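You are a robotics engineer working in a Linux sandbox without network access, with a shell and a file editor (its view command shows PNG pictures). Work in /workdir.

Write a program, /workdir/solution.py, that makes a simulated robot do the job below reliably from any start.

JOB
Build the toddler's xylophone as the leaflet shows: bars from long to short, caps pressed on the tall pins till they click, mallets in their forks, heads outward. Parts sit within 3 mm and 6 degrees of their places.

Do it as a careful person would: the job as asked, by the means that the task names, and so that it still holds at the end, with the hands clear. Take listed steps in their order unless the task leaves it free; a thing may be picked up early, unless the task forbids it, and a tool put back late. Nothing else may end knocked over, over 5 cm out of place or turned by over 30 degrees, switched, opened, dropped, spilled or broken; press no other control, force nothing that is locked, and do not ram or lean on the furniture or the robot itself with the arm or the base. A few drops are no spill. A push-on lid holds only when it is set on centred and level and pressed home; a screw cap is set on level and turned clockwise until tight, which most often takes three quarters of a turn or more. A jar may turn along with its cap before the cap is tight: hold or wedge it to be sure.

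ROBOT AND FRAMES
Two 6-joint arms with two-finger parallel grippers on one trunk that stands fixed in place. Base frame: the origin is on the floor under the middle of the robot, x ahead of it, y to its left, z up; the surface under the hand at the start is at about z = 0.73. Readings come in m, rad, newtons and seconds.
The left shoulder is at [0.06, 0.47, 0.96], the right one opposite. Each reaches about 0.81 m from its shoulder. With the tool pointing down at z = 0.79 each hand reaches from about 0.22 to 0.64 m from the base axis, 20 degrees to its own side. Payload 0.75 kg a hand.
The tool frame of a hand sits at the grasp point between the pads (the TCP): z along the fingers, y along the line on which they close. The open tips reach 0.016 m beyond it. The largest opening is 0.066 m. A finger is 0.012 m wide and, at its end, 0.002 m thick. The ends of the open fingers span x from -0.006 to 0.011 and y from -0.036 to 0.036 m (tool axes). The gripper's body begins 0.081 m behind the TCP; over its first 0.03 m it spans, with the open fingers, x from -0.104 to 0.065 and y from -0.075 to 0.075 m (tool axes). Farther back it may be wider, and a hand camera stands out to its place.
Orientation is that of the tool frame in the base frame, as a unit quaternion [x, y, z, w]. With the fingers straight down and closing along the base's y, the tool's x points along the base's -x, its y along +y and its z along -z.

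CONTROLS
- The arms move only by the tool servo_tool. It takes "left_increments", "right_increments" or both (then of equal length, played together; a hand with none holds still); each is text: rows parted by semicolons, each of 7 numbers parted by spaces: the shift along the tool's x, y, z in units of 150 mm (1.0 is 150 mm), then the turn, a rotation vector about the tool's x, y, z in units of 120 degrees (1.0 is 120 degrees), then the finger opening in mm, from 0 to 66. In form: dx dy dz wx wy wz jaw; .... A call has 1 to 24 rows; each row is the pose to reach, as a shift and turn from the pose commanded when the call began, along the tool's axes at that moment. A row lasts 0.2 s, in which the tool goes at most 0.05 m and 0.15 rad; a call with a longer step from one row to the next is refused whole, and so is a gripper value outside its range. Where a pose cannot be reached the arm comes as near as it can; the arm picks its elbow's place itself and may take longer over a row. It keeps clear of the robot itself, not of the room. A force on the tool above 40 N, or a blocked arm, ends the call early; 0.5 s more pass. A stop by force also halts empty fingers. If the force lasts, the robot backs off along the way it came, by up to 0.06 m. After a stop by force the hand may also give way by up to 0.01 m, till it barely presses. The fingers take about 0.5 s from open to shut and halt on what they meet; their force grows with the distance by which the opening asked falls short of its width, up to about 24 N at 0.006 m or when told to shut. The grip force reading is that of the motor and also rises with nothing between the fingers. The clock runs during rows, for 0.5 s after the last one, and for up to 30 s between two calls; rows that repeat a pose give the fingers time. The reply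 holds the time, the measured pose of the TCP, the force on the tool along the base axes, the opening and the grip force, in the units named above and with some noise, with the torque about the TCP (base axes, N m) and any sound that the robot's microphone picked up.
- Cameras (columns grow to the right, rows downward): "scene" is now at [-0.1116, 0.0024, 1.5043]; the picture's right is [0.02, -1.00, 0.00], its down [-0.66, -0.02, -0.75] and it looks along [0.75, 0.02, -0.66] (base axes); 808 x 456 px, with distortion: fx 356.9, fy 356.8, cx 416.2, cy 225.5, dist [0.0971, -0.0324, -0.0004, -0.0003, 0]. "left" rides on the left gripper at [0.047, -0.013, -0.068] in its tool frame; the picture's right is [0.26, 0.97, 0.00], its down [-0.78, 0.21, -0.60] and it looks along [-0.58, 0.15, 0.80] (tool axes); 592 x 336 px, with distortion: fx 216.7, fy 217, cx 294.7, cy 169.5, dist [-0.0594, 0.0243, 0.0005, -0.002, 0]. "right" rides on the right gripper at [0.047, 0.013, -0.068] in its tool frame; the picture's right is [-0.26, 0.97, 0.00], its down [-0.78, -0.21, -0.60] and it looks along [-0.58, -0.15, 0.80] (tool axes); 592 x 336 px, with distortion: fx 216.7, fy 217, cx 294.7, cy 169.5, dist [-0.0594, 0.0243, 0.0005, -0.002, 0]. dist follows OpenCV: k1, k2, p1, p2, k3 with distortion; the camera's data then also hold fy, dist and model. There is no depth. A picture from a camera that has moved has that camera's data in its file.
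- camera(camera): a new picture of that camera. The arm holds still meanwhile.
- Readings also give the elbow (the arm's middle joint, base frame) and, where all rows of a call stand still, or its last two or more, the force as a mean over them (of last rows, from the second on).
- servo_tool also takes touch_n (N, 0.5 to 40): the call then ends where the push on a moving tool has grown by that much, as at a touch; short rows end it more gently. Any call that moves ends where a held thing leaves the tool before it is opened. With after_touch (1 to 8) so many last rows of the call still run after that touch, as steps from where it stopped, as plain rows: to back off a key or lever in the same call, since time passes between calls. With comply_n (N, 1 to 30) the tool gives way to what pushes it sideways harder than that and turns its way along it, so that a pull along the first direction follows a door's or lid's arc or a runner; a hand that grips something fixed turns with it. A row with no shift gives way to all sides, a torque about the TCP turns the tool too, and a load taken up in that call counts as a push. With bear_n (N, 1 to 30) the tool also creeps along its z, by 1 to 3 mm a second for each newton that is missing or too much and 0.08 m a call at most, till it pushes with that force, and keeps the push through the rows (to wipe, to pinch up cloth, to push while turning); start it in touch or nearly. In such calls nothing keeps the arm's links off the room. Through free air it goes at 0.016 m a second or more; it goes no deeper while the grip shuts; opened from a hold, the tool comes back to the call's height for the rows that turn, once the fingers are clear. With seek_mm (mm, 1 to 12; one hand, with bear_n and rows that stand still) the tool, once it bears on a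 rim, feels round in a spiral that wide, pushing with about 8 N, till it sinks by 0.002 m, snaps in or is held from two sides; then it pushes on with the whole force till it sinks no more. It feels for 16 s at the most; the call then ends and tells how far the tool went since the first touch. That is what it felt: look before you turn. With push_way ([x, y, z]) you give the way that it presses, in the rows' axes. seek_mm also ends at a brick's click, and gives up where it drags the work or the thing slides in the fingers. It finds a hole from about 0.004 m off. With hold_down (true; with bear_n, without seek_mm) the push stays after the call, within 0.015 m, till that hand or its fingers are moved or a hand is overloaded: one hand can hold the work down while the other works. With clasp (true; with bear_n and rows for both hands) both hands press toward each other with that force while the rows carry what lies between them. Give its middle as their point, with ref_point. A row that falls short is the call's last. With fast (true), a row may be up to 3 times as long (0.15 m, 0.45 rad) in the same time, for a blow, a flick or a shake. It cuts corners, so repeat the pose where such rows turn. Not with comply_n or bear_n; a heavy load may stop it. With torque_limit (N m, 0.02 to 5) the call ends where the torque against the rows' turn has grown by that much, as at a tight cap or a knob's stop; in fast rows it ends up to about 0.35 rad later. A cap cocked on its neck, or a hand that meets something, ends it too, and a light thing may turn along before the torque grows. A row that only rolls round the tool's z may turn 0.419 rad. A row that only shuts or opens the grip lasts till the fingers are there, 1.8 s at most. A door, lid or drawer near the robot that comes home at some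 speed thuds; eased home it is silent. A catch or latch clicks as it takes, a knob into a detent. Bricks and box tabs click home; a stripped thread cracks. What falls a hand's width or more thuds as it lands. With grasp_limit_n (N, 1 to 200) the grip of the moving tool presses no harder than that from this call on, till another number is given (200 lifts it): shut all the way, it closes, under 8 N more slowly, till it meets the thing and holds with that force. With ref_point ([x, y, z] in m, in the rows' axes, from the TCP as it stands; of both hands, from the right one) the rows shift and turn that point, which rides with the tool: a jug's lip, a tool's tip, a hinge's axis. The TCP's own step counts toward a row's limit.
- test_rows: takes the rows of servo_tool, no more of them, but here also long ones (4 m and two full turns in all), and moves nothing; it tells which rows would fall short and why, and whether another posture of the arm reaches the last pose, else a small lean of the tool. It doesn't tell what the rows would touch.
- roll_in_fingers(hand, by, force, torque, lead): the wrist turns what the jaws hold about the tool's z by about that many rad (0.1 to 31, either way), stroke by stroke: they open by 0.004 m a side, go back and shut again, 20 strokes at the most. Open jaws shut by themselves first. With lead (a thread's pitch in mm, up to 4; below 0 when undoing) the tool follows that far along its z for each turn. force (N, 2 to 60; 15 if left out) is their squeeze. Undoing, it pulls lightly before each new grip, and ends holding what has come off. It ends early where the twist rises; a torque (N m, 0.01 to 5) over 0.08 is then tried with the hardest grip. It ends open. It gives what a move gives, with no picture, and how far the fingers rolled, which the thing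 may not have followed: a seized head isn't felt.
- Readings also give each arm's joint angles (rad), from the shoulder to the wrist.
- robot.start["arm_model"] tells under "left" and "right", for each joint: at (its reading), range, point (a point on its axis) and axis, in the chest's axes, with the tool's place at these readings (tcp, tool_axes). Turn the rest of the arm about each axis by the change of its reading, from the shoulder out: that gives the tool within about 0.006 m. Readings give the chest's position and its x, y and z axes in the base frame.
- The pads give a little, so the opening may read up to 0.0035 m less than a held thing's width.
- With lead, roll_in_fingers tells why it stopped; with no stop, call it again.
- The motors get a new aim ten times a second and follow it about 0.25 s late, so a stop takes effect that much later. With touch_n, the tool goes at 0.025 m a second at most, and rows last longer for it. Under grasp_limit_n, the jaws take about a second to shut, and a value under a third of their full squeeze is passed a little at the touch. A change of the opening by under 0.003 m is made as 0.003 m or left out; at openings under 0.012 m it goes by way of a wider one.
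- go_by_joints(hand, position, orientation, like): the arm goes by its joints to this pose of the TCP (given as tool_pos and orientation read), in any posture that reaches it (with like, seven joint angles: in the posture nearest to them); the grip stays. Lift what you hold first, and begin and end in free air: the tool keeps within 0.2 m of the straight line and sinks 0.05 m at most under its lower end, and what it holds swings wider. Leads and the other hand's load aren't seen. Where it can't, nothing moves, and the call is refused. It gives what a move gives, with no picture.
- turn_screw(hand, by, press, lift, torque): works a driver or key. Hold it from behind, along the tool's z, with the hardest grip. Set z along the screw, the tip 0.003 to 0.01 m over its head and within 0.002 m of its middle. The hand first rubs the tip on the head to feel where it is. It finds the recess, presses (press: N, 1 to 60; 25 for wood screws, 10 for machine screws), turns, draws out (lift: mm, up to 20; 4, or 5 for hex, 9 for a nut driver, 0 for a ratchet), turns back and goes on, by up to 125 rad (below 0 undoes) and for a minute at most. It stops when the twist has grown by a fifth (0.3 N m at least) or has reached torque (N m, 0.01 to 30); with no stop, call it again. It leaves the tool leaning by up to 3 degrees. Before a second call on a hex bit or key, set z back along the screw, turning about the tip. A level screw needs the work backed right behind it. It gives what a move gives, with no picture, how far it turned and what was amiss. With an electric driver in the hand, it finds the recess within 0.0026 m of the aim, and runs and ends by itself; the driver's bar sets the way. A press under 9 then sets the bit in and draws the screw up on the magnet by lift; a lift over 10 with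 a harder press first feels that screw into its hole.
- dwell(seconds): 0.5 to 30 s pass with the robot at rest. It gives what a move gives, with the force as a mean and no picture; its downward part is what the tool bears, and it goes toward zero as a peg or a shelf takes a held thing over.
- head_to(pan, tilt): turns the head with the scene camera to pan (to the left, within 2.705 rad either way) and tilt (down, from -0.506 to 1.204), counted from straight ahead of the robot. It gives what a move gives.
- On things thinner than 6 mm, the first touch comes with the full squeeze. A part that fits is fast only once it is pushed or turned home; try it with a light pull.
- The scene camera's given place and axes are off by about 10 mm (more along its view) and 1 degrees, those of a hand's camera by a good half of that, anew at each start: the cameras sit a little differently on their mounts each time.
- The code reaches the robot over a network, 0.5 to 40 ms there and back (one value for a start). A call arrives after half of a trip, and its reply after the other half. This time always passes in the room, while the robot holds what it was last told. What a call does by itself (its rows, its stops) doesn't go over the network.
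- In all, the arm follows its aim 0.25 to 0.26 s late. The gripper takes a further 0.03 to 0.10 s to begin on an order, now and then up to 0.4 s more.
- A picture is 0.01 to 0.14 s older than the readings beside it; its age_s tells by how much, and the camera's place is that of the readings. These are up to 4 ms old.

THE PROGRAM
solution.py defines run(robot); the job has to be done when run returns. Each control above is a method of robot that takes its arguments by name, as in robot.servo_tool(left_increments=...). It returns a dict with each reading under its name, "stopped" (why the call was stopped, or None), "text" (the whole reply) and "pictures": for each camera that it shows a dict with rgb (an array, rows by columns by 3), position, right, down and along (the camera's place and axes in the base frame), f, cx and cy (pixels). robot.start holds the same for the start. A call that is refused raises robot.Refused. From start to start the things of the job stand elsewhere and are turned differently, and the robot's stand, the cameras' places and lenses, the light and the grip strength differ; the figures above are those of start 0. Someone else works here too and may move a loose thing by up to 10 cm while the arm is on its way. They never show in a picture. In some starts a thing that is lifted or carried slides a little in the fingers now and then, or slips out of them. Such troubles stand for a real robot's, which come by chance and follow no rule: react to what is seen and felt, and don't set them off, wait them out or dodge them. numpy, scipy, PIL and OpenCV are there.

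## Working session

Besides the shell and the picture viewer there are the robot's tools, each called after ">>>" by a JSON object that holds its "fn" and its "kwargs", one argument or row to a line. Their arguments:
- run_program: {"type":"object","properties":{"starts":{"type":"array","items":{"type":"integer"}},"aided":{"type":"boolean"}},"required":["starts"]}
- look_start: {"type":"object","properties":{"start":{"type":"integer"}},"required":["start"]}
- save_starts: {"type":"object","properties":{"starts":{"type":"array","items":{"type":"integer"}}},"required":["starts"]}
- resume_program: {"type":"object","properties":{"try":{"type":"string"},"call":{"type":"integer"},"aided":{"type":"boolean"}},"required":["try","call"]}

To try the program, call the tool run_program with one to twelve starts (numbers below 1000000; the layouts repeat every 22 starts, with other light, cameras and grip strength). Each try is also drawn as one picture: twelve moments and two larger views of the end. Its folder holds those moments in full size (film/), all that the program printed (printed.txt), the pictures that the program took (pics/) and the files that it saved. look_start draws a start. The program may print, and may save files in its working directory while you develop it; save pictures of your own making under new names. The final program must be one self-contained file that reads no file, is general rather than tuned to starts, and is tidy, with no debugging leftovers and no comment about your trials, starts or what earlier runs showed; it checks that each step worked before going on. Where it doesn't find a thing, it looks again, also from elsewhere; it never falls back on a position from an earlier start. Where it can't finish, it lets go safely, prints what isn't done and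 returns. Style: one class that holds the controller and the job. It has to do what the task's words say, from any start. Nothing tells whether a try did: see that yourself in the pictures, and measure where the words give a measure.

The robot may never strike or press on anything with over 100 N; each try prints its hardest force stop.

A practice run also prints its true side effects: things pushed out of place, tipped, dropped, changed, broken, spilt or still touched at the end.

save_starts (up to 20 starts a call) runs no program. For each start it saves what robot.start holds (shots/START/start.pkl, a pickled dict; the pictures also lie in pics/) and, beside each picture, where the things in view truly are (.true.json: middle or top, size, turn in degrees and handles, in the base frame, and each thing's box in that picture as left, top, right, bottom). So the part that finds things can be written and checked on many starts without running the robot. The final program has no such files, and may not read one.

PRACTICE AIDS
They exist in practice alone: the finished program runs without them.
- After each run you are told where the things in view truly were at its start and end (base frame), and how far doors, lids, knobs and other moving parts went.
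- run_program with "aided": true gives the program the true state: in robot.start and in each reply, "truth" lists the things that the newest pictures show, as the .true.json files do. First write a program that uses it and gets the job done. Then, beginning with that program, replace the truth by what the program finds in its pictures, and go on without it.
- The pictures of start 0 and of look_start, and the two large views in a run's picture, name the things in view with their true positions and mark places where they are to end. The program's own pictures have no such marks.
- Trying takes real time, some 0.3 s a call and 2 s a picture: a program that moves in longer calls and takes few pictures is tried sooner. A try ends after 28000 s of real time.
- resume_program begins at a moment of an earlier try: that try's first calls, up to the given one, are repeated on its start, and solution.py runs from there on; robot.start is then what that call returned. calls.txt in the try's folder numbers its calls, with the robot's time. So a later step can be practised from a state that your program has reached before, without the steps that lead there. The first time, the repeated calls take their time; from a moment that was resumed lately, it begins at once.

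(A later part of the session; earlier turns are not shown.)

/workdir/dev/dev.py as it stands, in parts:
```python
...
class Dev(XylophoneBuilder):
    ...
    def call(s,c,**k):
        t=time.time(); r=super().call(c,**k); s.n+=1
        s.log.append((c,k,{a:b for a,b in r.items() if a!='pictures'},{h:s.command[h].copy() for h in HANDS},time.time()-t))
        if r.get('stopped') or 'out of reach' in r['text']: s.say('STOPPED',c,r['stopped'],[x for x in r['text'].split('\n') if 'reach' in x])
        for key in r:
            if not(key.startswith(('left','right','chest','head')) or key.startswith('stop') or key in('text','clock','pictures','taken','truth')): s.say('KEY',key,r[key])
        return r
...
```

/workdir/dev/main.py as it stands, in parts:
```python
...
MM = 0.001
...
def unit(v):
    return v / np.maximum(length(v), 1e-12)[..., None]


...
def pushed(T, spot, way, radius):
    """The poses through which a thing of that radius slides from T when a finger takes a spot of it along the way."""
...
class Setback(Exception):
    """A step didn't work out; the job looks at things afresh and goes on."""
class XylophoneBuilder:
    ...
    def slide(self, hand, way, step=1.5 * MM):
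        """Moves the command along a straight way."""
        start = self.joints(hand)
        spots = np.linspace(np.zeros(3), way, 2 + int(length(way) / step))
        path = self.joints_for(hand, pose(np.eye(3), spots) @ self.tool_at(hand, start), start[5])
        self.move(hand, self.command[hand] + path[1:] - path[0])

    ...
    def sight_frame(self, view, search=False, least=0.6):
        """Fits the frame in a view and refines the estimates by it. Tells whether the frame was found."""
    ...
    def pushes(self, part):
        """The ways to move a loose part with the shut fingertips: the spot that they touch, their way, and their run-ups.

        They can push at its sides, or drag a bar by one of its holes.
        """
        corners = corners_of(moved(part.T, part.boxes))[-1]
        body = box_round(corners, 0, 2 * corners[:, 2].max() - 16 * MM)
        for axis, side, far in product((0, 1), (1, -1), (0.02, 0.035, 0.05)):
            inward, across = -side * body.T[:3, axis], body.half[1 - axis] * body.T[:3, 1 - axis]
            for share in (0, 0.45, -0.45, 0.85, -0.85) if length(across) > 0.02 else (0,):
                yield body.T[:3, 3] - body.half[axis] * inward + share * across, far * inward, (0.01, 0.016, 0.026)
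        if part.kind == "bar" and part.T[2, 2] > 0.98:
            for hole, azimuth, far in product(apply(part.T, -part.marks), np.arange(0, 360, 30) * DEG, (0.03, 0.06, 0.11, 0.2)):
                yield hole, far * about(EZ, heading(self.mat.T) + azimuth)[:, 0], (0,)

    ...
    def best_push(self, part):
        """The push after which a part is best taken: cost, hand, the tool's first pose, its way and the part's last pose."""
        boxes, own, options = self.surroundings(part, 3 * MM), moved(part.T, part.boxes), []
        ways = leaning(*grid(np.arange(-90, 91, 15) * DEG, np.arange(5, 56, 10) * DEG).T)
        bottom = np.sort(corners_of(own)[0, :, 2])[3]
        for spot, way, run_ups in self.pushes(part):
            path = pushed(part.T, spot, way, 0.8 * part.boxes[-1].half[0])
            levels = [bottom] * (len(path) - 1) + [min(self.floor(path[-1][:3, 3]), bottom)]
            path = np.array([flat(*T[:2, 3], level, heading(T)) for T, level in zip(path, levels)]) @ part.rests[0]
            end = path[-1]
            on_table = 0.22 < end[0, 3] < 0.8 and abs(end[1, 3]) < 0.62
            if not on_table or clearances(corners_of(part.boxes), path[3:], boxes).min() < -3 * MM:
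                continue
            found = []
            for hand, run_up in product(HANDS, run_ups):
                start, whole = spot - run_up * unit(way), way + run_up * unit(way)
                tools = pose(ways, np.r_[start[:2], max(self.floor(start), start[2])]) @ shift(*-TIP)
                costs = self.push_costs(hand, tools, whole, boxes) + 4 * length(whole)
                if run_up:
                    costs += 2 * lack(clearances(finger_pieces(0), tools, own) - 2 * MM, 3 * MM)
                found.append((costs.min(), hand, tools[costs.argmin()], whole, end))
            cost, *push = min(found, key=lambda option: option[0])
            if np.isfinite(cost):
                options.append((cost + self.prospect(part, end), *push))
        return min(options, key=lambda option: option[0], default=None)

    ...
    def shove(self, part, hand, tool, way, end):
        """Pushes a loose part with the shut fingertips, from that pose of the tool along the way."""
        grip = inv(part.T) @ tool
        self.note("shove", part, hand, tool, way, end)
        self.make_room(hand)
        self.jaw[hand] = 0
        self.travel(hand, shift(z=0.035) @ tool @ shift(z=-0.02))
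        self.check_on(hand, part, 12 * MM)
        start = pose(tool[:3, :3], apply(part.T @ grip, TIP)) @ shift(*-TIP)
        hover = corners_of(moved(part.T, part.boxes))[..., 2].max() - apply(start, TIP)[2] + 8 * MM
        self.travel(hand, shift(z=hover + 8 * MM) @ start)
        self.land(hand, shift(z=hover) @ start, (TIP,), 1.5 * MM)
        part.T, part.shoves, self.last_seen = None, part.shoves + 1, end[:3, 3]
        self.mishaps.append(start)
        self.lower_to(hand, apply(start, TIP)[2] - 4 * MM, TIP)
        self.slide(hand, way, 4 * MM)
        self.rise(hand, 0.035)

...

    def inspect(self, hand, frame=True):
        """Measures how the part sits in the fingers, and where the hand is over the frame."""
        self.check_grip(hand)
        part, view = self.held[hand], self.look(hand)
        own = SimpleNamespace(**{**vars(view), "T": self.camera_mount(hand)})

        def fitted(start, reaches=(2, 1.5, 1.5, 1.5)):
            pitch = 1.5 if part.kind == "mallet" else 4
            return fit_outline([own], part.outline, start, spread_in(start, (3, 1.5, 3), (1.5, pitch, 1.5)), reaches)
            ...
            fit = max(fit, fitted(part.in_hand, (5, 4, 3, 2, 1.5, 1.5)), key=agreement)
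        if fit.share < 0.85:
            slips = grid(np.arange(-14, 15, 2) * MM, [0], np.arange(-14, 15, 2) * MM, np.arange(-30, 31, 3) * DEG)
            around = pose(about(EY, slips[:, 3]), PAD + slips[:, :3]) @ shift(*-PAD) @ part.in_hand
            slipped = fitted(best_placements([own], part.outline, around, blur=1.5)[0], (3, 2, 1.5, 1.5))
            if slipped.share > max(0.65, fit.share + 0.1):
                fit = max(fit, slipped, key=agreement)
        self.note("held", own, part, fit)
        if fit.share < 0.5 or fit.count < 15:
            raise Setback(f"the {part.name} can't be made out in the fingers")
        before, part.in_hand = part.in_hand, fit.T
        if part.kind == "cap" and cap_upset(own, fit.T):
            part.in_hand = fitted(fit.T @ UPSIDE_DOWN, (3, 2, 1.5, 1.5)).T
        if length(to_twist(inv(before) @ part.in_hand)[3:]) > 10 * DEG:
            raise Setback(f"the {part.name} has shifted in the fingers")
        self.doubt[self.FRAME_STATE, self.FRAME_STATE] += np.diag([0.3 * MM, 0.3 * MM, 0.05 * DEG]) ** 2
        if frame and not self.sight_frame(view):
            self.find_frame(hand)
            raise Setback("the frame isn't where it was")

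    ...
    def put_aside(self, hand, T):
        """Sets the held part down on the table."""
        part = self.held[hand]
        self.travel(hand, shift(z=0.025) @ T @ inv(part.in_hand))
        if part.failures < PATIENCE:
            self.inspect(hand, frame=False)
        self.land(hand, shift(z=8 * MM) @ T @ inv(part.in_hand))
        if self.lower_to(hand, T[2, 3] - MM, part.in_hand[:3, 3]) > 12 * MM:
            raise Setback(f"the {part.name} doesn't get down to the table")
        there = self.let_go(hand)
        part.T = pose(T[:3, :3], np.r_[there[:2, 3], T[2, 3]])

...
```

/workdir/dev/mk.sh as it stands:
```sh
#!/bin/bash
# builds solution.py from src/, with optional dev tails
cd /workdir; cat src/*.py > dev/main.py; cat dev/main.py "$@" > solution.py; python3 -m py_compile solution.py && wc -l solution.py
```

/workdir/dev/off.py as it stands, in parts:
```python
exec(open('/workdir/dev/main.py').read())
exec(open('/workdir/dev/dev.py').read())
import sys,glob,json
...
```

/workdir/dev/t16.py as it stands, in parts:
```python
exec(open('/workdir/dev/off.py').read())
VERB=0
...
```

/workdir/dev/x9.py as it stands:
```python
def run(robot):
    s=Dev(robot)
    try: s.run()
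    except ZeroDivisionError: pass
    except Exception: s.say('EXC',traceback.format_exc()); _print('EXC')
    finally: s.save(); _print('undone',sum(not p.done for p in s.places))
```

>>> {"fn": "run_program", "kwargs": {
  "starts": [14,13,18,21]
}}

```text
start 14: the program ran to its end; ended at 246 s after 122 calls; force stops 0; side effects: none; picture: runs/022_start14/film.png
truly, at the start (base frame, m): xylophone frame middle [0.521, -0.035, 0.766], turned -90.0 degrees; red tone bar middle [0.439, -0.448, 0.744], turned -23.0 degrees; orange tone bar middle [0.496, 0.24, 0.744], turned -173.0 degrees; yellow tone bar middle [0.366, 0.187, 0.742], turned 153.0 degrees; green tone bar middle [0.564, -0.379, 0.744], turned 174.0 degrees; teal tone bar middle [0.595, -0.27, 0.744], turned -88.0 degrees; blue tone bar middle [0.592, 0.226, 0.744], turned -148.0 degrees; purple tone bar middle [0.672, -0.469, 0.744], turned -179.0 degrees; pink tone bar middle [0.742, 0.254, 0.735], turned -175.0 degrees; xylophone mallet middle [0.676, 0.062, 0.755], turned 90.0 degrees; xylophone mallet middle [0.675, -0.133, 0.755], turned -90.0 degrees; pin cap middle [0.469, 0.376, 0.746], turned 60.0 degrees; pin cap middle [0.469, -0.304, 0.746], turned -57.0 degrees; pin cap middle [0.697, 0.352, 0.746], turned 169.0 degrees; pin cap middle [0.52, -0.31, 0.746], turned -37.0 degrees; pin cap middle [0.431, 0.293, 0.746], turned 158.0 degrees
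truly, at the end (base frame, m): xylophone frame middle [0.521, -0.035, 0.766], turned -90.0 degrees; red tone bar middle [0.439, -0.448, 0.744], turned -23.0 degrees; orange tone bar middle [0.496, 0.24, 0.744], turned -173.0 degrees; yellow tone bar middle [0.366, 0.187, 0.742], turned 153.0 degrees; green tone bar middle [0.564, -0.379, 0.744], turned 174.0 degrees; teal tone bar middle [0.595, -0.27, 0.744], turned -88.0 degrees; blue tone bar middle [0.592, 0.226, 0.744], turned -148.0 degrees; purple tone bar middle [0.672, -0.469, 0.744], turned -179.0 degrees; pink tone bar middle [0.549, -0.19, 0.778], turned 90.0 degrees; xylophone mallet middle [0.676, 0.062, 0.755], turned 90.0 degrees; xylophone mallet middle [0.675, -0.133, 0.755], turned -90.0 degrees; pin cap middle [0.469, 0.376, 0.746], turned 60.0 degrees; pin cap middle [0.469, -0.304, 0.746], turned -57.0 degrees; pin cap middle [0.697, 0.352, 0.746], turned 169.0 degrees; pin cap middle [0.52, -0.31, 0.746], turned -37.0 degrees; pin cap middle [0.431, 0.293, 0.746], turned 158.0 degrees

start 13: the program ran to its end; ended at 181 s after 81 calls; force stops 0; side effects: none; picture: runs/022_start13/film.png
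truly, at the start (base frame, m): xylophone frame middle [0.521, -0.035, 0.766], turned -90.0 degrees; red tone bar middle [0.401, -0.393, 0.744], turned -93.0 degrees; orange tone bar middle [0.679, 0.211, 0.744], turned -90.0 degrees; yellow tone bar middle [0.58, 0.401, 0.744], turned -132.0 degrees; green tone bar middle [0.595, -0.382, 0.744], turned -91.0 degrees; teal tone bar middle [0.566, -0.27, 0.744], turned -100.0 degrees; blue tone bar middle [0.441, 0.379, 0.744], turned 105.0 degrees; purple tone bar middle [0.595, -0.512, 0.735], turned -90.0 degrees; pink tone bar middle [0.595, 0.256, 0.744], turned -91.0 degrees; xylophone mallet middle [0.676, 0.063, 0.755], turned 90.0 degrees; xylophone mallet middle [0.676, -0.133, 0.755], turned -90.0 degrees; pin cap middle [0.369, 0.167, 0.737], turned -55.0 degrees; pin cap middle [0.418, -0.351, 0.746], turned -47.0 degrees; pin cap middle [0.665, 0.403, 0.746], turned 32.0 degrees; pin cap middle [0.368, -0.274, 0.737], turned 32.0 degrees; pin cap middle [0.401, 0.005, 0.746], turned -31.0 degrees
truly, at the end (base frame, m): xylophone frame middle [0.521, -0.035, 0.766], turned -90.0 degrees; red tone bar middle [0.401, -0.393, 0.744], turned -93.0 degrees; orange tone bar middle [0.679, 0.211, 0.744], turned -90.0 degrees; yellow tone bar middle [0.58, 0.401, 0.744], turned -132.0 degrees; green tone bar middle [0.595, -0.382, 0.744], turned -91.0 degrees; teal tone bar middle [0.566, -0.27, 0.744], turned -100.0 degrees; blue tone bar middle [0.441, 0.379, 0.744], turned 105.0 degrees; purple tone bar middle [0.551, -0.145, 0.778], turned -90.0 degrees; pink tone bar middle [0.595, 0.256, 0.744], turned -91.0 degrees; xylophone mallet middle [0.676, 0.063, 0.755], turned 90.0 degrees; xylophone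 mallet middle [0.676, -0.133, 0.755], turned -90.0 degrees; pin cap middle [0.369, 0.167, 0.737], turned -55.0 degrees; pin cap middle [0.418, -0.351, 0.746], turned -47.0 degrees; pin cap middle [0.665, 0.403, 0.746], turned 32.0 degrees; pin cap middle [0.368, -0.274, 0.737], turned 32.0 degrees; pin cap middle [0.401, 0.005, 0.746], turned -31.0 degrees

start 18: the program ran to its end; ended at 339 s after 159 calls; force stops 0; side effects: none; picture: runs/022_start18/film.png
truly, at the start (base frame, m): xylophone frame middle [0.521, -0.035, 0.766], turned -90.0 degrees; red tone bar middle [0.58, -0.328, 0.744], turned 95.0 degrees; orange tone bar middle [0.571, 0.246, 0.744], turned -97.0 degrees; yellow tone bar middle [0.589, 0.422, 0.744], turned 128.0 degrees; green tone bar middle [0.532, -0.514, 0.735], turned 87.0 degrees; teal tone bar middle [0.716, -0.343, 0.744], turned 179.0 degrees; blue tone bar middle [0.623, 0.195, 0.744], turned -94.0 degrees; purple tone bar middle [0.502, -0.406, 0.744], turned 51.0 degrees; pink tone bar middle [0.391, 0.325, 0.744], turned -140.0 degrees; xylophone mallet middle [0.676, 0.063, 0.755], turned 90.0 degrees; xylophone mallet middle [0.676, -0.133, 0.755], turned -90.0 degrees; pin cap middle [0.466, 0.366, 0.746], turned -44.0 degrees; pin cap middle [0.59, -0.446, 0.746], turned 133.0 degrees; pin cap middle [0.707, 0.256, 0.746], turned -130.0 degrees; pin cap middle [0.658, -0.469, 0.746], turned -51.0 degrees; pin cap middle [0.382, 0.131, 0.746], turned -112.0 degrees
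truly, at the end (base frame, m): xylophone frame middle [0.521, -0.035, 0.766], turned -90.0 degrees; red tone bar middle [0.58, -0.328, 0.744], turned 95.0 degrees; orange tone bar middle [0.571, 0.246, 0.744], turned -97.0 degrees; yellow tone bar middle [0.589, 0.422, 0.744], turned 128.0 degrees; green tone bar middle [0.551, -0.013, 0.778], turned -90.0 degrees; teal tone bar middle [0.551, -0.058, 0.778], turned 90.0 degrees; blue tone bar middle [0.623, 0.195, 0.744], turned -94.0 degrees; purple tone bar middle [0.502, -0.406, 0.744], turned 51.0 degrees; pink tone bar middle [0.391, 0.325, 0.744], turned -140.0 degrees; xylophone mallet middle [0.676, 0.063, 0.755], turned 90.0 degrees; xylophone mallet middle [0.676, -0.133, 0.755], turned -90.0 degrees; pin cap middle [0.466, 0.366, 0.746], turned -44.0 degrees; pin cap middle [0.59, -0.446, 0.746], turned 133.0 degrees; pin cap middle [0.707, 0.256, 0.746], turned -130.0 degrees; pin cap middle [0.382, 0.131, 0.746], turned -112.0 degrees; pin cap middle [0.592, -0.269, 0.746], turned -53.0 degrees

start 21: the program ran to its end; ended at 189 s after 87 calls; force stops 0; side effects: none; picture: runs/022_start21/film.png
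truly, at the start (base frame, m): xylophone frame middle [0.521, -0.035, 0.766], turned -90.0 degrees; red tone bar middle [0.693, -0.457, 0.744], turned -62.0 degrees; orange tone bar middle [0.726, 0.305, 0.743], turned -172.0 degrees; yellow tone bar middle [0.561, 0.199, 0.744], turned 96.0 degrees; green tone bar middle [0.595, -0.382, 0.744], turned -91.0 degrees; teal tone bar middle [0.595, -0.27, 0.744], turned -88.0 degrees; blue tone bar middle [0.619, 0.372, 0.744], turned -79.0 degrees; purple tone bar middle [0.495, -0.49, 0.744], turned 148.0 degrees; pink tone bar middle [0.595, 0.256, 0.744], turned -91.0 degrees; xylophone mallet middle [0.676, 0.062, 0.755], turned 90.0 degrees; xylophone mallet middle [0.675, -0.133, 0.755], turned -90.0 degrees; pin cap middle [0.37, 0.103, 0.737], turned 143.0 degrees; pin cap middle [0.397, -0.359, 0.746], turned -90.0 degrees; pin cap middle [0.369, 0.047, 0.737], turned -148.0 degrees; pin cap middle [0.44, -0.278, 0.746], turned 139.0 degrees; pin cap middle [0.396, 0.236, 0.746], turned -90.0 degrees
truly, at the end (base frame, m): xylophone frame middle [0.521, -0.035, 0.766], turned -90.0 degrees; red tone bar middle [0.693, -0.457, 0.744], turned -62.0 degrees; orange tone bar middle [0.549, 0.074, 0.778], turned -90.0 degrees; yellow tone bar middle [0.561, 0.199, 0.744], turned 96.0 degrees; green tone bar middle [0.595, -0.382, 0.744], turned -91.0 degrees; teal tone bar middle [0.595, -0.27, 0.744], turned -88.0 degrees; blue tone bar middle [0.583, 0.367, 0.744], turned -82.0 degrees; purple tone bar middle [0.495, -0.49, 0.744], turned 148.0 degrees; pink tone bar middle [0.595, 0.256, 0.744], turned -91.0 degrees; xylophone mallet middle [0.676, 0.062, 0.755], turned 90.0 degrees; xylophone mallet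 middle [0.675, -0.133, 0.755], turned -90.0 degrees; pin cap middle [0.37, 0.103, 0.737], turned 143.0 degrees; pin cap middle [0.397, -0.359, 0.746], turned -90.0 degrees; pin cap middle [0.369, 0.047, 0.737], turned -148.0 degrees; pin cap middle [0.44, -0.278, 0.746], turned 139.0 degrees; pin cap middle [0.396, 0.236, 0.746], turned -90.0 degrees
```

```bash
cd /workdir && for s in 14 13 18 21; do echo == $s; grep -v "  frame\|KEY\|  held\|  lined" runs/022_start$s/o.txt | awk '$1>19' | cut -c1-250; done
```

```text
== 14
39 57 found red bar [ 439.2 -448.7    4.5    0.1   -0.    67.3] 0.79 118
39 57 found orange bar [496.3 240.8   7.   -0.    0.   97.4] 0.99 162
39 57 found yellow bar [365.3 187.    4.   -5.7  -8.4  63.8] 0.99 157
39 57 found green bar [ 565.5 -379.5    3.8   -0.    -0.1   84.1] 0.96 106
39 57 found teal bar [ 594.6 -271.4    5.5   -0.     0.     1.8] 1.00 141
39 57 found blue bar [592.5 225.8   4.6  -0.1   0.2 122.7] 1.00 135
39 57 found purple bar [ 673.2 -469.8    4.8    0.    -0.    90.7] 0.96 135
39 57 found pink bar [742.5 254.   -3.9   0.    0.   94.8] 0.93 129
39 57 found cap [436.1 180.8   7.   -0.    0.    0. ] 1.00 58
39 57 found cap [697.3 352.6   7.    0.    0.   -0. ] 1.00 58
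39 57 found cap [ 518.4 -311.6    7.    -0.    -0.     0. ] 1.00 58
39 57 found cap [430.5 293.2   7.   -0.   -0.    0. ] 1.00 58
39 57 found cap [469.  375.2   7.    0.    0.   -0. ] 1.00 58
39 57 found cap [ 468.4 -305.4    7.    -0.     0.    -0. ] 1.00 58
39 57 found cap [ 339.1 -332.3   -1.   -16.2   88.9   16.2] 1.00 58
39 57 found cap [ 370.  -253.6   -2.     0.     0.    -0. ] 1.00 58
39 57 found mallet [677.3 128.9  14.   -0.1   0.1  90.1] 0.96 158
39 57 found mallet [ 675.8 -200.2   14.2   -0.1   -0.1  -90. ] 0.99 140
39 57 the red bar 1.2093683576259149
39 57 the orange bar 2.7638311519196854e-07
39 57 the yellow bar 0.3493469158818385
39 57 the green bar 0.9629656509257114
39 57 the teal bar 0.31404230555775414
39 57 the blue bar 1.3962828569308228
39 57 the purple bar 5.097727128471336
39 57 the pink bar None
41 74   check pink bar [744.1 253.9  -7.   -0.4  -0.   94.8] d [ 1.6 -0.1 -3.5] 0.77 91
41 74 SHOVE pink bar left [744.1 253.9  -3.8  -0.4  -0.   94.8] [733.5 289.6  14.7] az -30 tilt 35 xz 0.57 way [  1.3 200.    0. ] end [742.8 453.8  -3.5   0.    0.   90.1]
44 89   check pink bar [743.1 254.6  -3.   -0.3  -0.1  94.8] d [-0.9  0.7  0.7] 1.00 86
57 117 found pink bar [746.6 437.3  -2.4  -0.2  -0.   93.5] 0.97 134
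60 126   check pink bar [747.  437.3  -1.9  -0.3  -0.2  93.7] d [0.4 0.  0.5] 0.79 99
60 126 SHOVE pink bar left [747.  437.3  -1.9  -0.3  -0.2  93.7] [736.1 466.1  16.6] az 15 tilt 35 xz 0.57 way [-25.9  15.2   0. ] end [728.3 453.8  -3.5   0.    0.  107.2]
62 141   check pink bar [746.9 437.4  -2.   -0.3  -0.2  93.6] d [-0.1  0.1 -0.1] 1.00 33
72 160 found pink bar [730.3 440.   -2.1  -0.2  -0.1  98.2] 0.99 136
74 164   check pink bar [731.  440.   -2.6  -0.5  -0.2  98.2] d [ 0.7 -0.  -0.5] 0.85 111
74 164 route pink bar left rest [ 280.  -120.    -3.5   -0.     0.    75. ] cost 11.68 [728.5 461.8  11.2] az -46 tilt 45 xz -0.71 lee 0.01
76 169   check pink bar [730.9 439.8  -2.4  -0.6  -0.2  98.3] d [-0.1 -0.2  0.2] 0.89 101
79 173   check pink bar [730.6 440.1  -2.4  -0.7  -0.2  98.4] d [-0.3  0.3  0. ] 0.89 91
81 176   gripped w 22.9 short -0.4 [-1.   0.   0.6]
82 177 route pink bar left rest [ 280.  -120.    -3.5   -0.     0.    75. ] cost 1.62 [ 285.3 -100.1   10.7] az -105 tilt 45 xz -0.71 lee 0.25
84 182 SETBACK the pink bar can't be made out in the fingers
85 184 route pink bar left rest [280.   60.   -3.5   0.    0.   90. ] cost 1.93 [280.   80.6  10.7] az -90 tilt 45 xz -0.71 lee 0.24
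87 187 SETBACK the pink bar can't be made out in the fingers
88 189 route pink bar left rest [340.    0.   -3.5   0.    0.   90. ] cost 2.30 [340.   20.6  10.7] az -90 tilt 45 xz -0.71 lee 0.22
96 199 route pink bar right final cost 0.03 [341.1  -6.3   8.5] az 90 tilt 25 xz 0.42 lee 0.29
99 207   check pink bar [340.1  -9.   -4.6  -0.    0.1  90.1] d [-1.  -7.  -1.1] 0.99 137
104 216   check pink bar [340.5  -9.   -4.7  -0.1   0.3  90.2] d [ 0.4  0.1 -0.1] 1.00 138
106 218   gripped w 22.8 short -1.3 [-4.2 -0.  -0.5]
107 220 route pink bar right final cost 0.01 [ 542.3 -189.6   50.1] az 0 tilt 25 xz 0.42 lee 0.39
121 244   verify pink bar [0.5 0.9 0.2 0.5 0.7 0.3] 0.99 123
121 244 DONE the pink bar
122 246 real 258 s, in calls 199 s
== 13
38 56 found red bar [ 393.7 -393.1    4.1   -0.3    0.   177. ] 1.00 170
38 56 found orange bar [672.9 211.4   4.2   0.1  -0.  179.9] 1.00 164
38 56 found yellow bar [573.2 402.3   6.9   0.1   0.1 137.7] 1.00 158
38 56 found green bar [ 588.1 -383.2    5.6   -0.1    0.2  178.9] 1.00 156
38 56 found teal bar [ 558.8 -270.6    4.7   -0.1   -0.   169.4] 1.00 150
38 56 found blue bar [433.7 378.    4.3   0.    0.   14.9] 0.98 143
38 56 found purple bar [ 588.8 -512.8   -5.     0.     0.1    0.2] 0.90 126
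38 56 found pink bar [588.4 257.1   5.4  -0.    0.  178.9] 1.00 138
38 56 found cap [394.6   5.2   7.   -0.    0.   -0. ] 1.00 58
38 56 found cap [658.4 404.3   7.    0.    0.   -0. ] 1.00 58
38 56 found cap [ 460.5 -329.8    7.     0.    -0.    -0. ] 1.00 58
38 56 found cap [359.2  35.5  -2.   -0.    0.   -0. ] 1.00 58
38 56 found cap [ 410.4 -351.8    7.     0.    -0.    -0. ] 1.00 58
38 56 found cap [ 484.3 -489.2    7.     0.     0.    -0. ] 1.00 58
38 56 found cap [ 360.4 -274.4   -2.    -0.     0.    -0. ] 0.93 54
38 56 found cap [362.5 168.9  -2.   -0.    0.    0. ] 0.88 51
38 56 found mallet [670.9 130.3  14.4  -0.1   0.1  89.9] 0.95 147
38 56 found mallet [ 667.8 -202.    16.1   -0.2   -0.2  -90.3] 0.91 150
38 56 the red bar 1.3359215954953112
38 56 the orange bar 1.1177359085057015
38 56 the yellow bar 1.7048733983735627
38 56 the green bar 2.004076235578371
38 56 the teal bar 0.22217747237473418
38 56 the blue bar 1.2528745618641626
38 56 the purple bar None
41 80   check purple bar [ 589.2 -512.6   -3.2   -0.     0.1    0.3] d [0.3 0.1 0.5] 0.98 137
41 80 SHOVE purple bar right [ 589.2 -512.6   -3.2   -0.     0.1    0.3] [ 557.  -506.    16.9] az -90 tilt 25 xz 0.42 way [ 26. -15.   0.] end [ 614.7 -522.2   -3.5    0.     0.    10. ]
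43 114   check purple bar [ 587.7 -513.5   -3.1   -0.     0.2    0.3] d [-1.5 -0.9  0.1] 1.00 108
54 134 found purple bar [ 615.8 -524.8   -2.6   -0.     0.1    0.8] 0.99 129
54 134 route purple bar right final cost 1.16 [ 601.5 -525.     9.5] az 1 tilt 25 xz 0.42 lee 0.08
57 140   check purple bar [ 615.5 -524.    -3.5   -0.1    0.1    0.6] d [-0.3  0.8 -0.9] 0.98 124
61 147   check purple bar [ 615.2 -524.7   -3.8   -0.3    0.2    0.7] d [-0.3 -0.7 -0.3] 0.99 123
63 150   gripped w 23.0 short 0.2 [ 1.3 -0.   0.1]
64 151 route purple bar right final cost 0.01 [ 530.7 -145.    51.9] az -0 tilt 25 xz 0.42 lee 0.42
80 178   verify purple bar [0.8 0.1 0.2 0.8 0.  0.2] 0.98 118
80 178 DONE the purple bar
80 178 the pink bar 1.4521727962753814
81 181 real 225 s, in calls 140 s
== 18
38 55 found red bar [ 579.8 -326.5    4.9   -0.1    0.1    4.8] 0.99 151
38 55 found orange bar [566.4 245.5   5.3   0.   -0.1 173.2] 0.99 162
38 55 found yellow bar [583.3 421.8   4.1   0.1   0.2  38.4] 0.94 132
38 55 found green bar [ 529.2 -513.9   -5.     0.    -0.3  177.4] 0.87 135
38 55 found teal bar [ 711.4 -343.5    2.6    0.     0.    88.9] 0.89 134
38 55 found blue bar [618.2 194.3   4.9   0.    0.  175.9] 1.00 137
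38 55 found purple bar [ 499.4 -406.3    5.9   -0.    -0.   140.8] 0.94 131
38 55 found pink bar [385.7 325.3   4.3  -0.    0.  129.7] 0.96 133
38 55 found cap [378.6 132.6   7.   -0.    0.   -0. ] 1.00 58
38 55 found cap [ 588.4 -269.     7.     0.    -0.    -0. ] 1.00 58
38 55 found cap [578.5 305.8   7.    0.   -0.    0. ] 1.00 58
38 55 found cap [ 664.5 -379.6    7.    -0.     0.     0. ] 1.00 58
38 55 found cap [ 586.  -445.3    7.     0.     0.     0. ] 1.00 58
38 55 found cap [461.9 366.    7.   -0.    0.    0. ] 1.00 58
38 55 found cap [701.9 256.4   7.    0.    0.   -0. ] 1.00 58
38 55 found cap [ 652.2 -467.8    7.     0.     0.    -0. ] 1.00 58
38 55 found mallet [ 671.6 -200.2   14.6   -0.2   -0.2  -90.2] 0.94 154
38 55 found mallet [671.5 128.2  13.9   0.   -0.   89.8] 0.94 154
38 55 the red bar 1.1303604667182225
38 55 the orange bar 0.1549098545086557
38 55 the yellow bar 1.103721838935133
38 55 the green bar None
41 76   check green bar [ 529.9 -513.4   -4.3    0.2   -0.   177.3] d [ 0.7  0.5 -0.8] 0.92 144
41 76 SHOVE green bar right [ 529.9 -513.4   -3.6    0.2   -0.   177.3] [ 491.8 -504.8   16.4] az -90 tilt 25 xz 0.42 way [-26. -15.   0.] end [ 503.9 -523.7   -3.5   -0.    -0.  -175.6]
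43 111   check green bar [ 530.  -514.5   -3.1    0.5   -0.1  177.7] d [ 0.1 -1.1  0.5] 0.93 124
53 130 found green bar [ 518.  -519.3   -4.3    0.1    0.2  178. ] 0.88 137
53 130 route green bar right rest [280.    0.   -3.5   0.   -0.  120. ] cost 2.29 [ 521.4 -519.3    9.2] az 178 tilt 20 xz 0.34 lee 0.28
55 134   check green bar [ 517.9 -520.2   -4.     0.1    0.4  177.9] d [-0.1 -1.  -0.5] 0.96 140
60 143   check green bar [ 518.  -519.7   -4.     0.5    0.5  177.9] d [0.1 0.5 0. ] 0.93 129
62 146   gripped w 22.7 short -0.5 [ 1.7 -0.   1.4]
63 147 route green bar right rest [280.    0.   -3.5  -0.   -0.  120. ] cost 2.04 [280.7  -1.1   8.6] az 120 tilt 20 xz 0.34 lee 0.41
69 158 route green bar right final cost 0.99 [287.  -15.8   6.8] az 120 tilt 35 xz 0.57 lee 0.42
71 160   check green bar [278.5  -1.7  -4.2  -0.1   0.  120.1] d [-0.5  0.3 -0.7] 0.94 137
75 166   check green bar [278.8  -1.6  -4.7  -0.3   0.1 120.2] d [ 0.3  0.  -0.5] 0.95 139
77 169   gripped w 22.7 short -0.2 [0.7 0.  0.5]
78 170 route green bar right final cost 0.81 [532.6 -12.6  49.6] az 0 tilt 35 xz 0.57 lee 0.09
106 219   verify green bar [0.8 0.1 0.2 0.8 0.1 0.4] 0.95 121
106 219 DONE the green bar
106 219 the teal bar 8.304341074149162
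109 227   check teal bar [ 714.5 -341.9    5.1    0.     0.    89.3] d [ 3.1  1.5 -0.4] 0.94 120
109 227 SHOVE teal bar right [ 714.5 -341.9    5.5    0.     0.    89.3] [ 705.2 -375.6   24.1] az -15 tilt 35 xz 0.57 way [-30.  52.   0.] end [ 696.3 -292.1    5.5    0.     0.    70.1]
112 253   check teal bar [ 714.6 -342.8    5.8    0.     0.1   89.2] d [ 0.1 -0.9  0.4] 0.94 102
122 271 found teal bar [ 693.2 -306.1    6.3    0.1    0.1   87.4] 0.90 132
122 271 route teal bar right final cost 5.71 [ 691.1 -311.6   16.5] az 63 tilt 35 xz 0.57 lee 0.03
125 277   check teal bar [ 693.7 -306.5    5.9    0.     0.2   87.5] d [ 0.4 -0.4 -0.4] 0.95 125
132 290   check teal bar [ 693.9 -306.1    5.3    0.1    0.3   87.6] d [ 0.2  0.4 -0.6] 0.99 132
136 294   gripped w 23.1 short 0.7 [-0.   0.   0.1]
137 296 route teal bar right final cost 0.03 [541.7 -56.9  49.6] az -0 tilt 35 xz 0.57 lee 0.22
158 336   verify teal bar [0.5 1.2 0.1 0.5 0.8 0.5] 0.95 120
158 336 DONE the teal bar
158 336 the blue bar 1.5167872871267134
158 336 the purple bar 9.706721463192992e-09
158 336 the pink bar 1.4804734883473496
159 339 real 384 s, in calls 270 s
== 21
39 58 found red bar [ 692.6 -449.9    2.2    0.1    0.1   28.8] 0.99 156
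39 58 found orange bar [715.1 315.3   2.6  17.6  15.6  96.8] 0.94 154
39 58 found yellow bar [552.  207.3   6.5   0.    0.    7.1] 1.00 128
39 58 found green bar [ 594.7 -375.2    5.7   -0.1   -0.   179.8] 1.00 146
39 58 found teal bar [ 592.1 -263.3    4.     0.     0.     2.7] 0.99 149
39 58 found blue bar [607.2 379.9   6.1   0.1  -0.   11.6] 0.98 143
39 58 found purple bar [ 496.5 -483.9    5.1   -0.1   -0.    58.5] 1.00 140
39 58 found pink bar [585.1 264.5   6.5   0.   -0.1 179.8] 0.99 136
39 58 found cap [ 570.  -319.6    7.     0.     0.    -0. ] 1.00 58
39 58 found cap [ 437.2 -273.4    7.    -0.     0.    -0. ] 1.00 58
39 58 found cap [402.9 326.9   7.    0.   -0.    0. ] 1.00 58
39 58 found cap [ 398.5 -406.3    7.    -0.     0.    -0. ] 1.00 58
39 58 found cap [ 395.1 -354.9    7.    -0.    -0.     0. ] 1.00 58
39 58 found cap [386.2 241.6   7.    0.    0.   -0. ] 1.00 58
39 58 found cap [364.4 109.3  -2.   -0.   -0.   -0. ] 0.93 54
39 58 found cap [365.2  51.6  -2.   -0.    0.    0. ] 0.95 55
39 58 found mallet [ 673.1 -190.7   13.4   -0.1   -0.1  -89.3] 0.99 163
39 58 found mallet [669.7 138.9  15.4  -0.    0.   90.9] 0.96 158
39 58 the red bar 3.554916529793259
39 58 the orange bar 10.588584836274476
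42 80   check orange bar [717.1 314.5   4.1  17.8  16.1  96.4] d [ 2.1 -0.8  1.5] 0.94 134
42 80 SHOVE orange bar left [717.1 314.5   4.1  17.8  16.1  96.4] [727.  348.9  21.8] az 15 tilt 35 xz 0.57 way [-59.5  -7.6  -0. ] end [680.5 307.4   5.5   0.    0.  117.7]
45 96   check orange bar None
45 96 SETBACK the orange bar isn't as it was
48 100 found orange bar [717.6 315.9   4.3  17.7  15.6  96.6] 0.93 127
51 107   check orange bar [717.6 314.3   4.4  17.7  15.9  96.5] d [-0.  -1.6  0.1] 0.95 128
51 107 SHOVE orange bar left [717.6 314.3   4.4  17.7  15.9  96.5] [728.3 355.7  22.2] az -30 tilt 35 xz 0.57 way [-59.5  -7.6  -0. ] end [680.9 307.2   5.5   0.    0.  117.7]
53 120   check orange bar [717.7 314.4   5.2  18.1  15.6  96.5] d [0.1 0.1 0.7] 0.90 74
61 139 found orange bar [668.5 310.7   6.9   0.    0.  105.5] 1.00 131
61 139 route orange bar left final cost 1.15 [664.2 326.1  17.1] az -75 tilt 35 xz 0.57 lee 0.08
63 144   check orange bar [669.2 309.5   6.5   0.1  -0.2 105.3] d [ 0.7 -1.2 -0.3] 1.00 158
67 151   check orange bar [669.4 309.1   6.3  -0.1  -0.2 105.3] d [ 0.2 -0.3 -0.2] 1.00 134
69 154   gripped w 22.9 short 0.4 [ 1.2 -0.   0.2]
70 155 route orange bar left final cost 0.01 [529.6  81.4  50.2] az 1 tilt 35 xz 0.57 lee 0.33
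86 184   verify orange bar [0.6 0.1 0.8 0.6 0.1 0.5] 0.98 123
86 184 DONE the orange bar
86 184 the yellow bar 0.35867520391997887
86 184 the green bar 2.122051536464035
86 184 the teal bar 0.32315273911851317
86 184 the blue bar 1.375735721915169
86 184 the purple bar 0.04726571756831764
86 184 the pink bar 1.1060842692826953
87 189 real 214 s, in calls 148 s
```

```bash
cd /workdir && cat > /tmp/e.py <<'E'
import sys; sys.path.insert(0,'/workdir/dev'); from sub import *
sub('F','''            path = pushed(part.T, spot, way, 0.8 * part.boxes[-1].half[0])''','''            path = pushed(part.T, spot, way, 0.8 * part.boxes[-1].half[0] if any(run_ups) else np.inf)''')
sub('F','''They can push at its sides, or drag a bar by one of its holes.''','''They can push at its sides or, without a run-up, drag a bar by one of its holes, which doesn't turn it.''')
sub('G','''        self.slide(hand, way, 4 * MM)
''','''        self.slide(hand, way + 6 * MM * unit(way), 4 * MM)
''')
sub('G','''        if fit.share < 0.5 or fit.count < 15:
            raise Setback(f"the {part.name} can't be made out in the fingers")
''','''        if fit.share < 0.5 or fit.count < 15:
            if over_frame:
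                raise Setback(f"the {part.name} can't be made out in the fingers")
            return
''')
sub('G','def inspect(self, hand, frame=True):','def inspect(self, hand, over_frame=True):')
sub('G','if frame and not self.sight_frame(view):','if over_frame and not self.sight_frame(view):')
sub('G','self.inspect(hand, frame=False)','self.inspect(hand, over_frame=False)')
sub('dev/dev.py',"key.startswith('stop') or","key.startswith(('stop','right hand','left hand')) or") if False else None
E
python3 /tmp/e.py; grep -n "KEY" dev/dev.py; dev/mk.sh dev/dev.py dev/x9.py; cat > dev/tri.sh <<'E'
#!/bin/bash
for d in runs/$1_start*; do echo "== $d $(grep -c DONE $d/o.txt) done, $(grep -c 'heard.*snap' $d/o.txt) snaps, $(tail -1 $d/printed.txt), $(tail -1 $d/o.txt)"; grep "SETBACK\|FAILED\|STOPPED\|undone\|EXC\|thud\|pop\|SHOVE" $d/o.txt | grep -v "undone \[\]" | cut -c1-${2:-150}; done
E
chmod +x dev/tri.sh
```

```text
27:            if not(key.startswith(('left','right','chest','head')) or key.startswith('stop') or key in('text','clock','pictures','taken','truth')): s.say('KEY',key,r[key])
1982 solution.py
```

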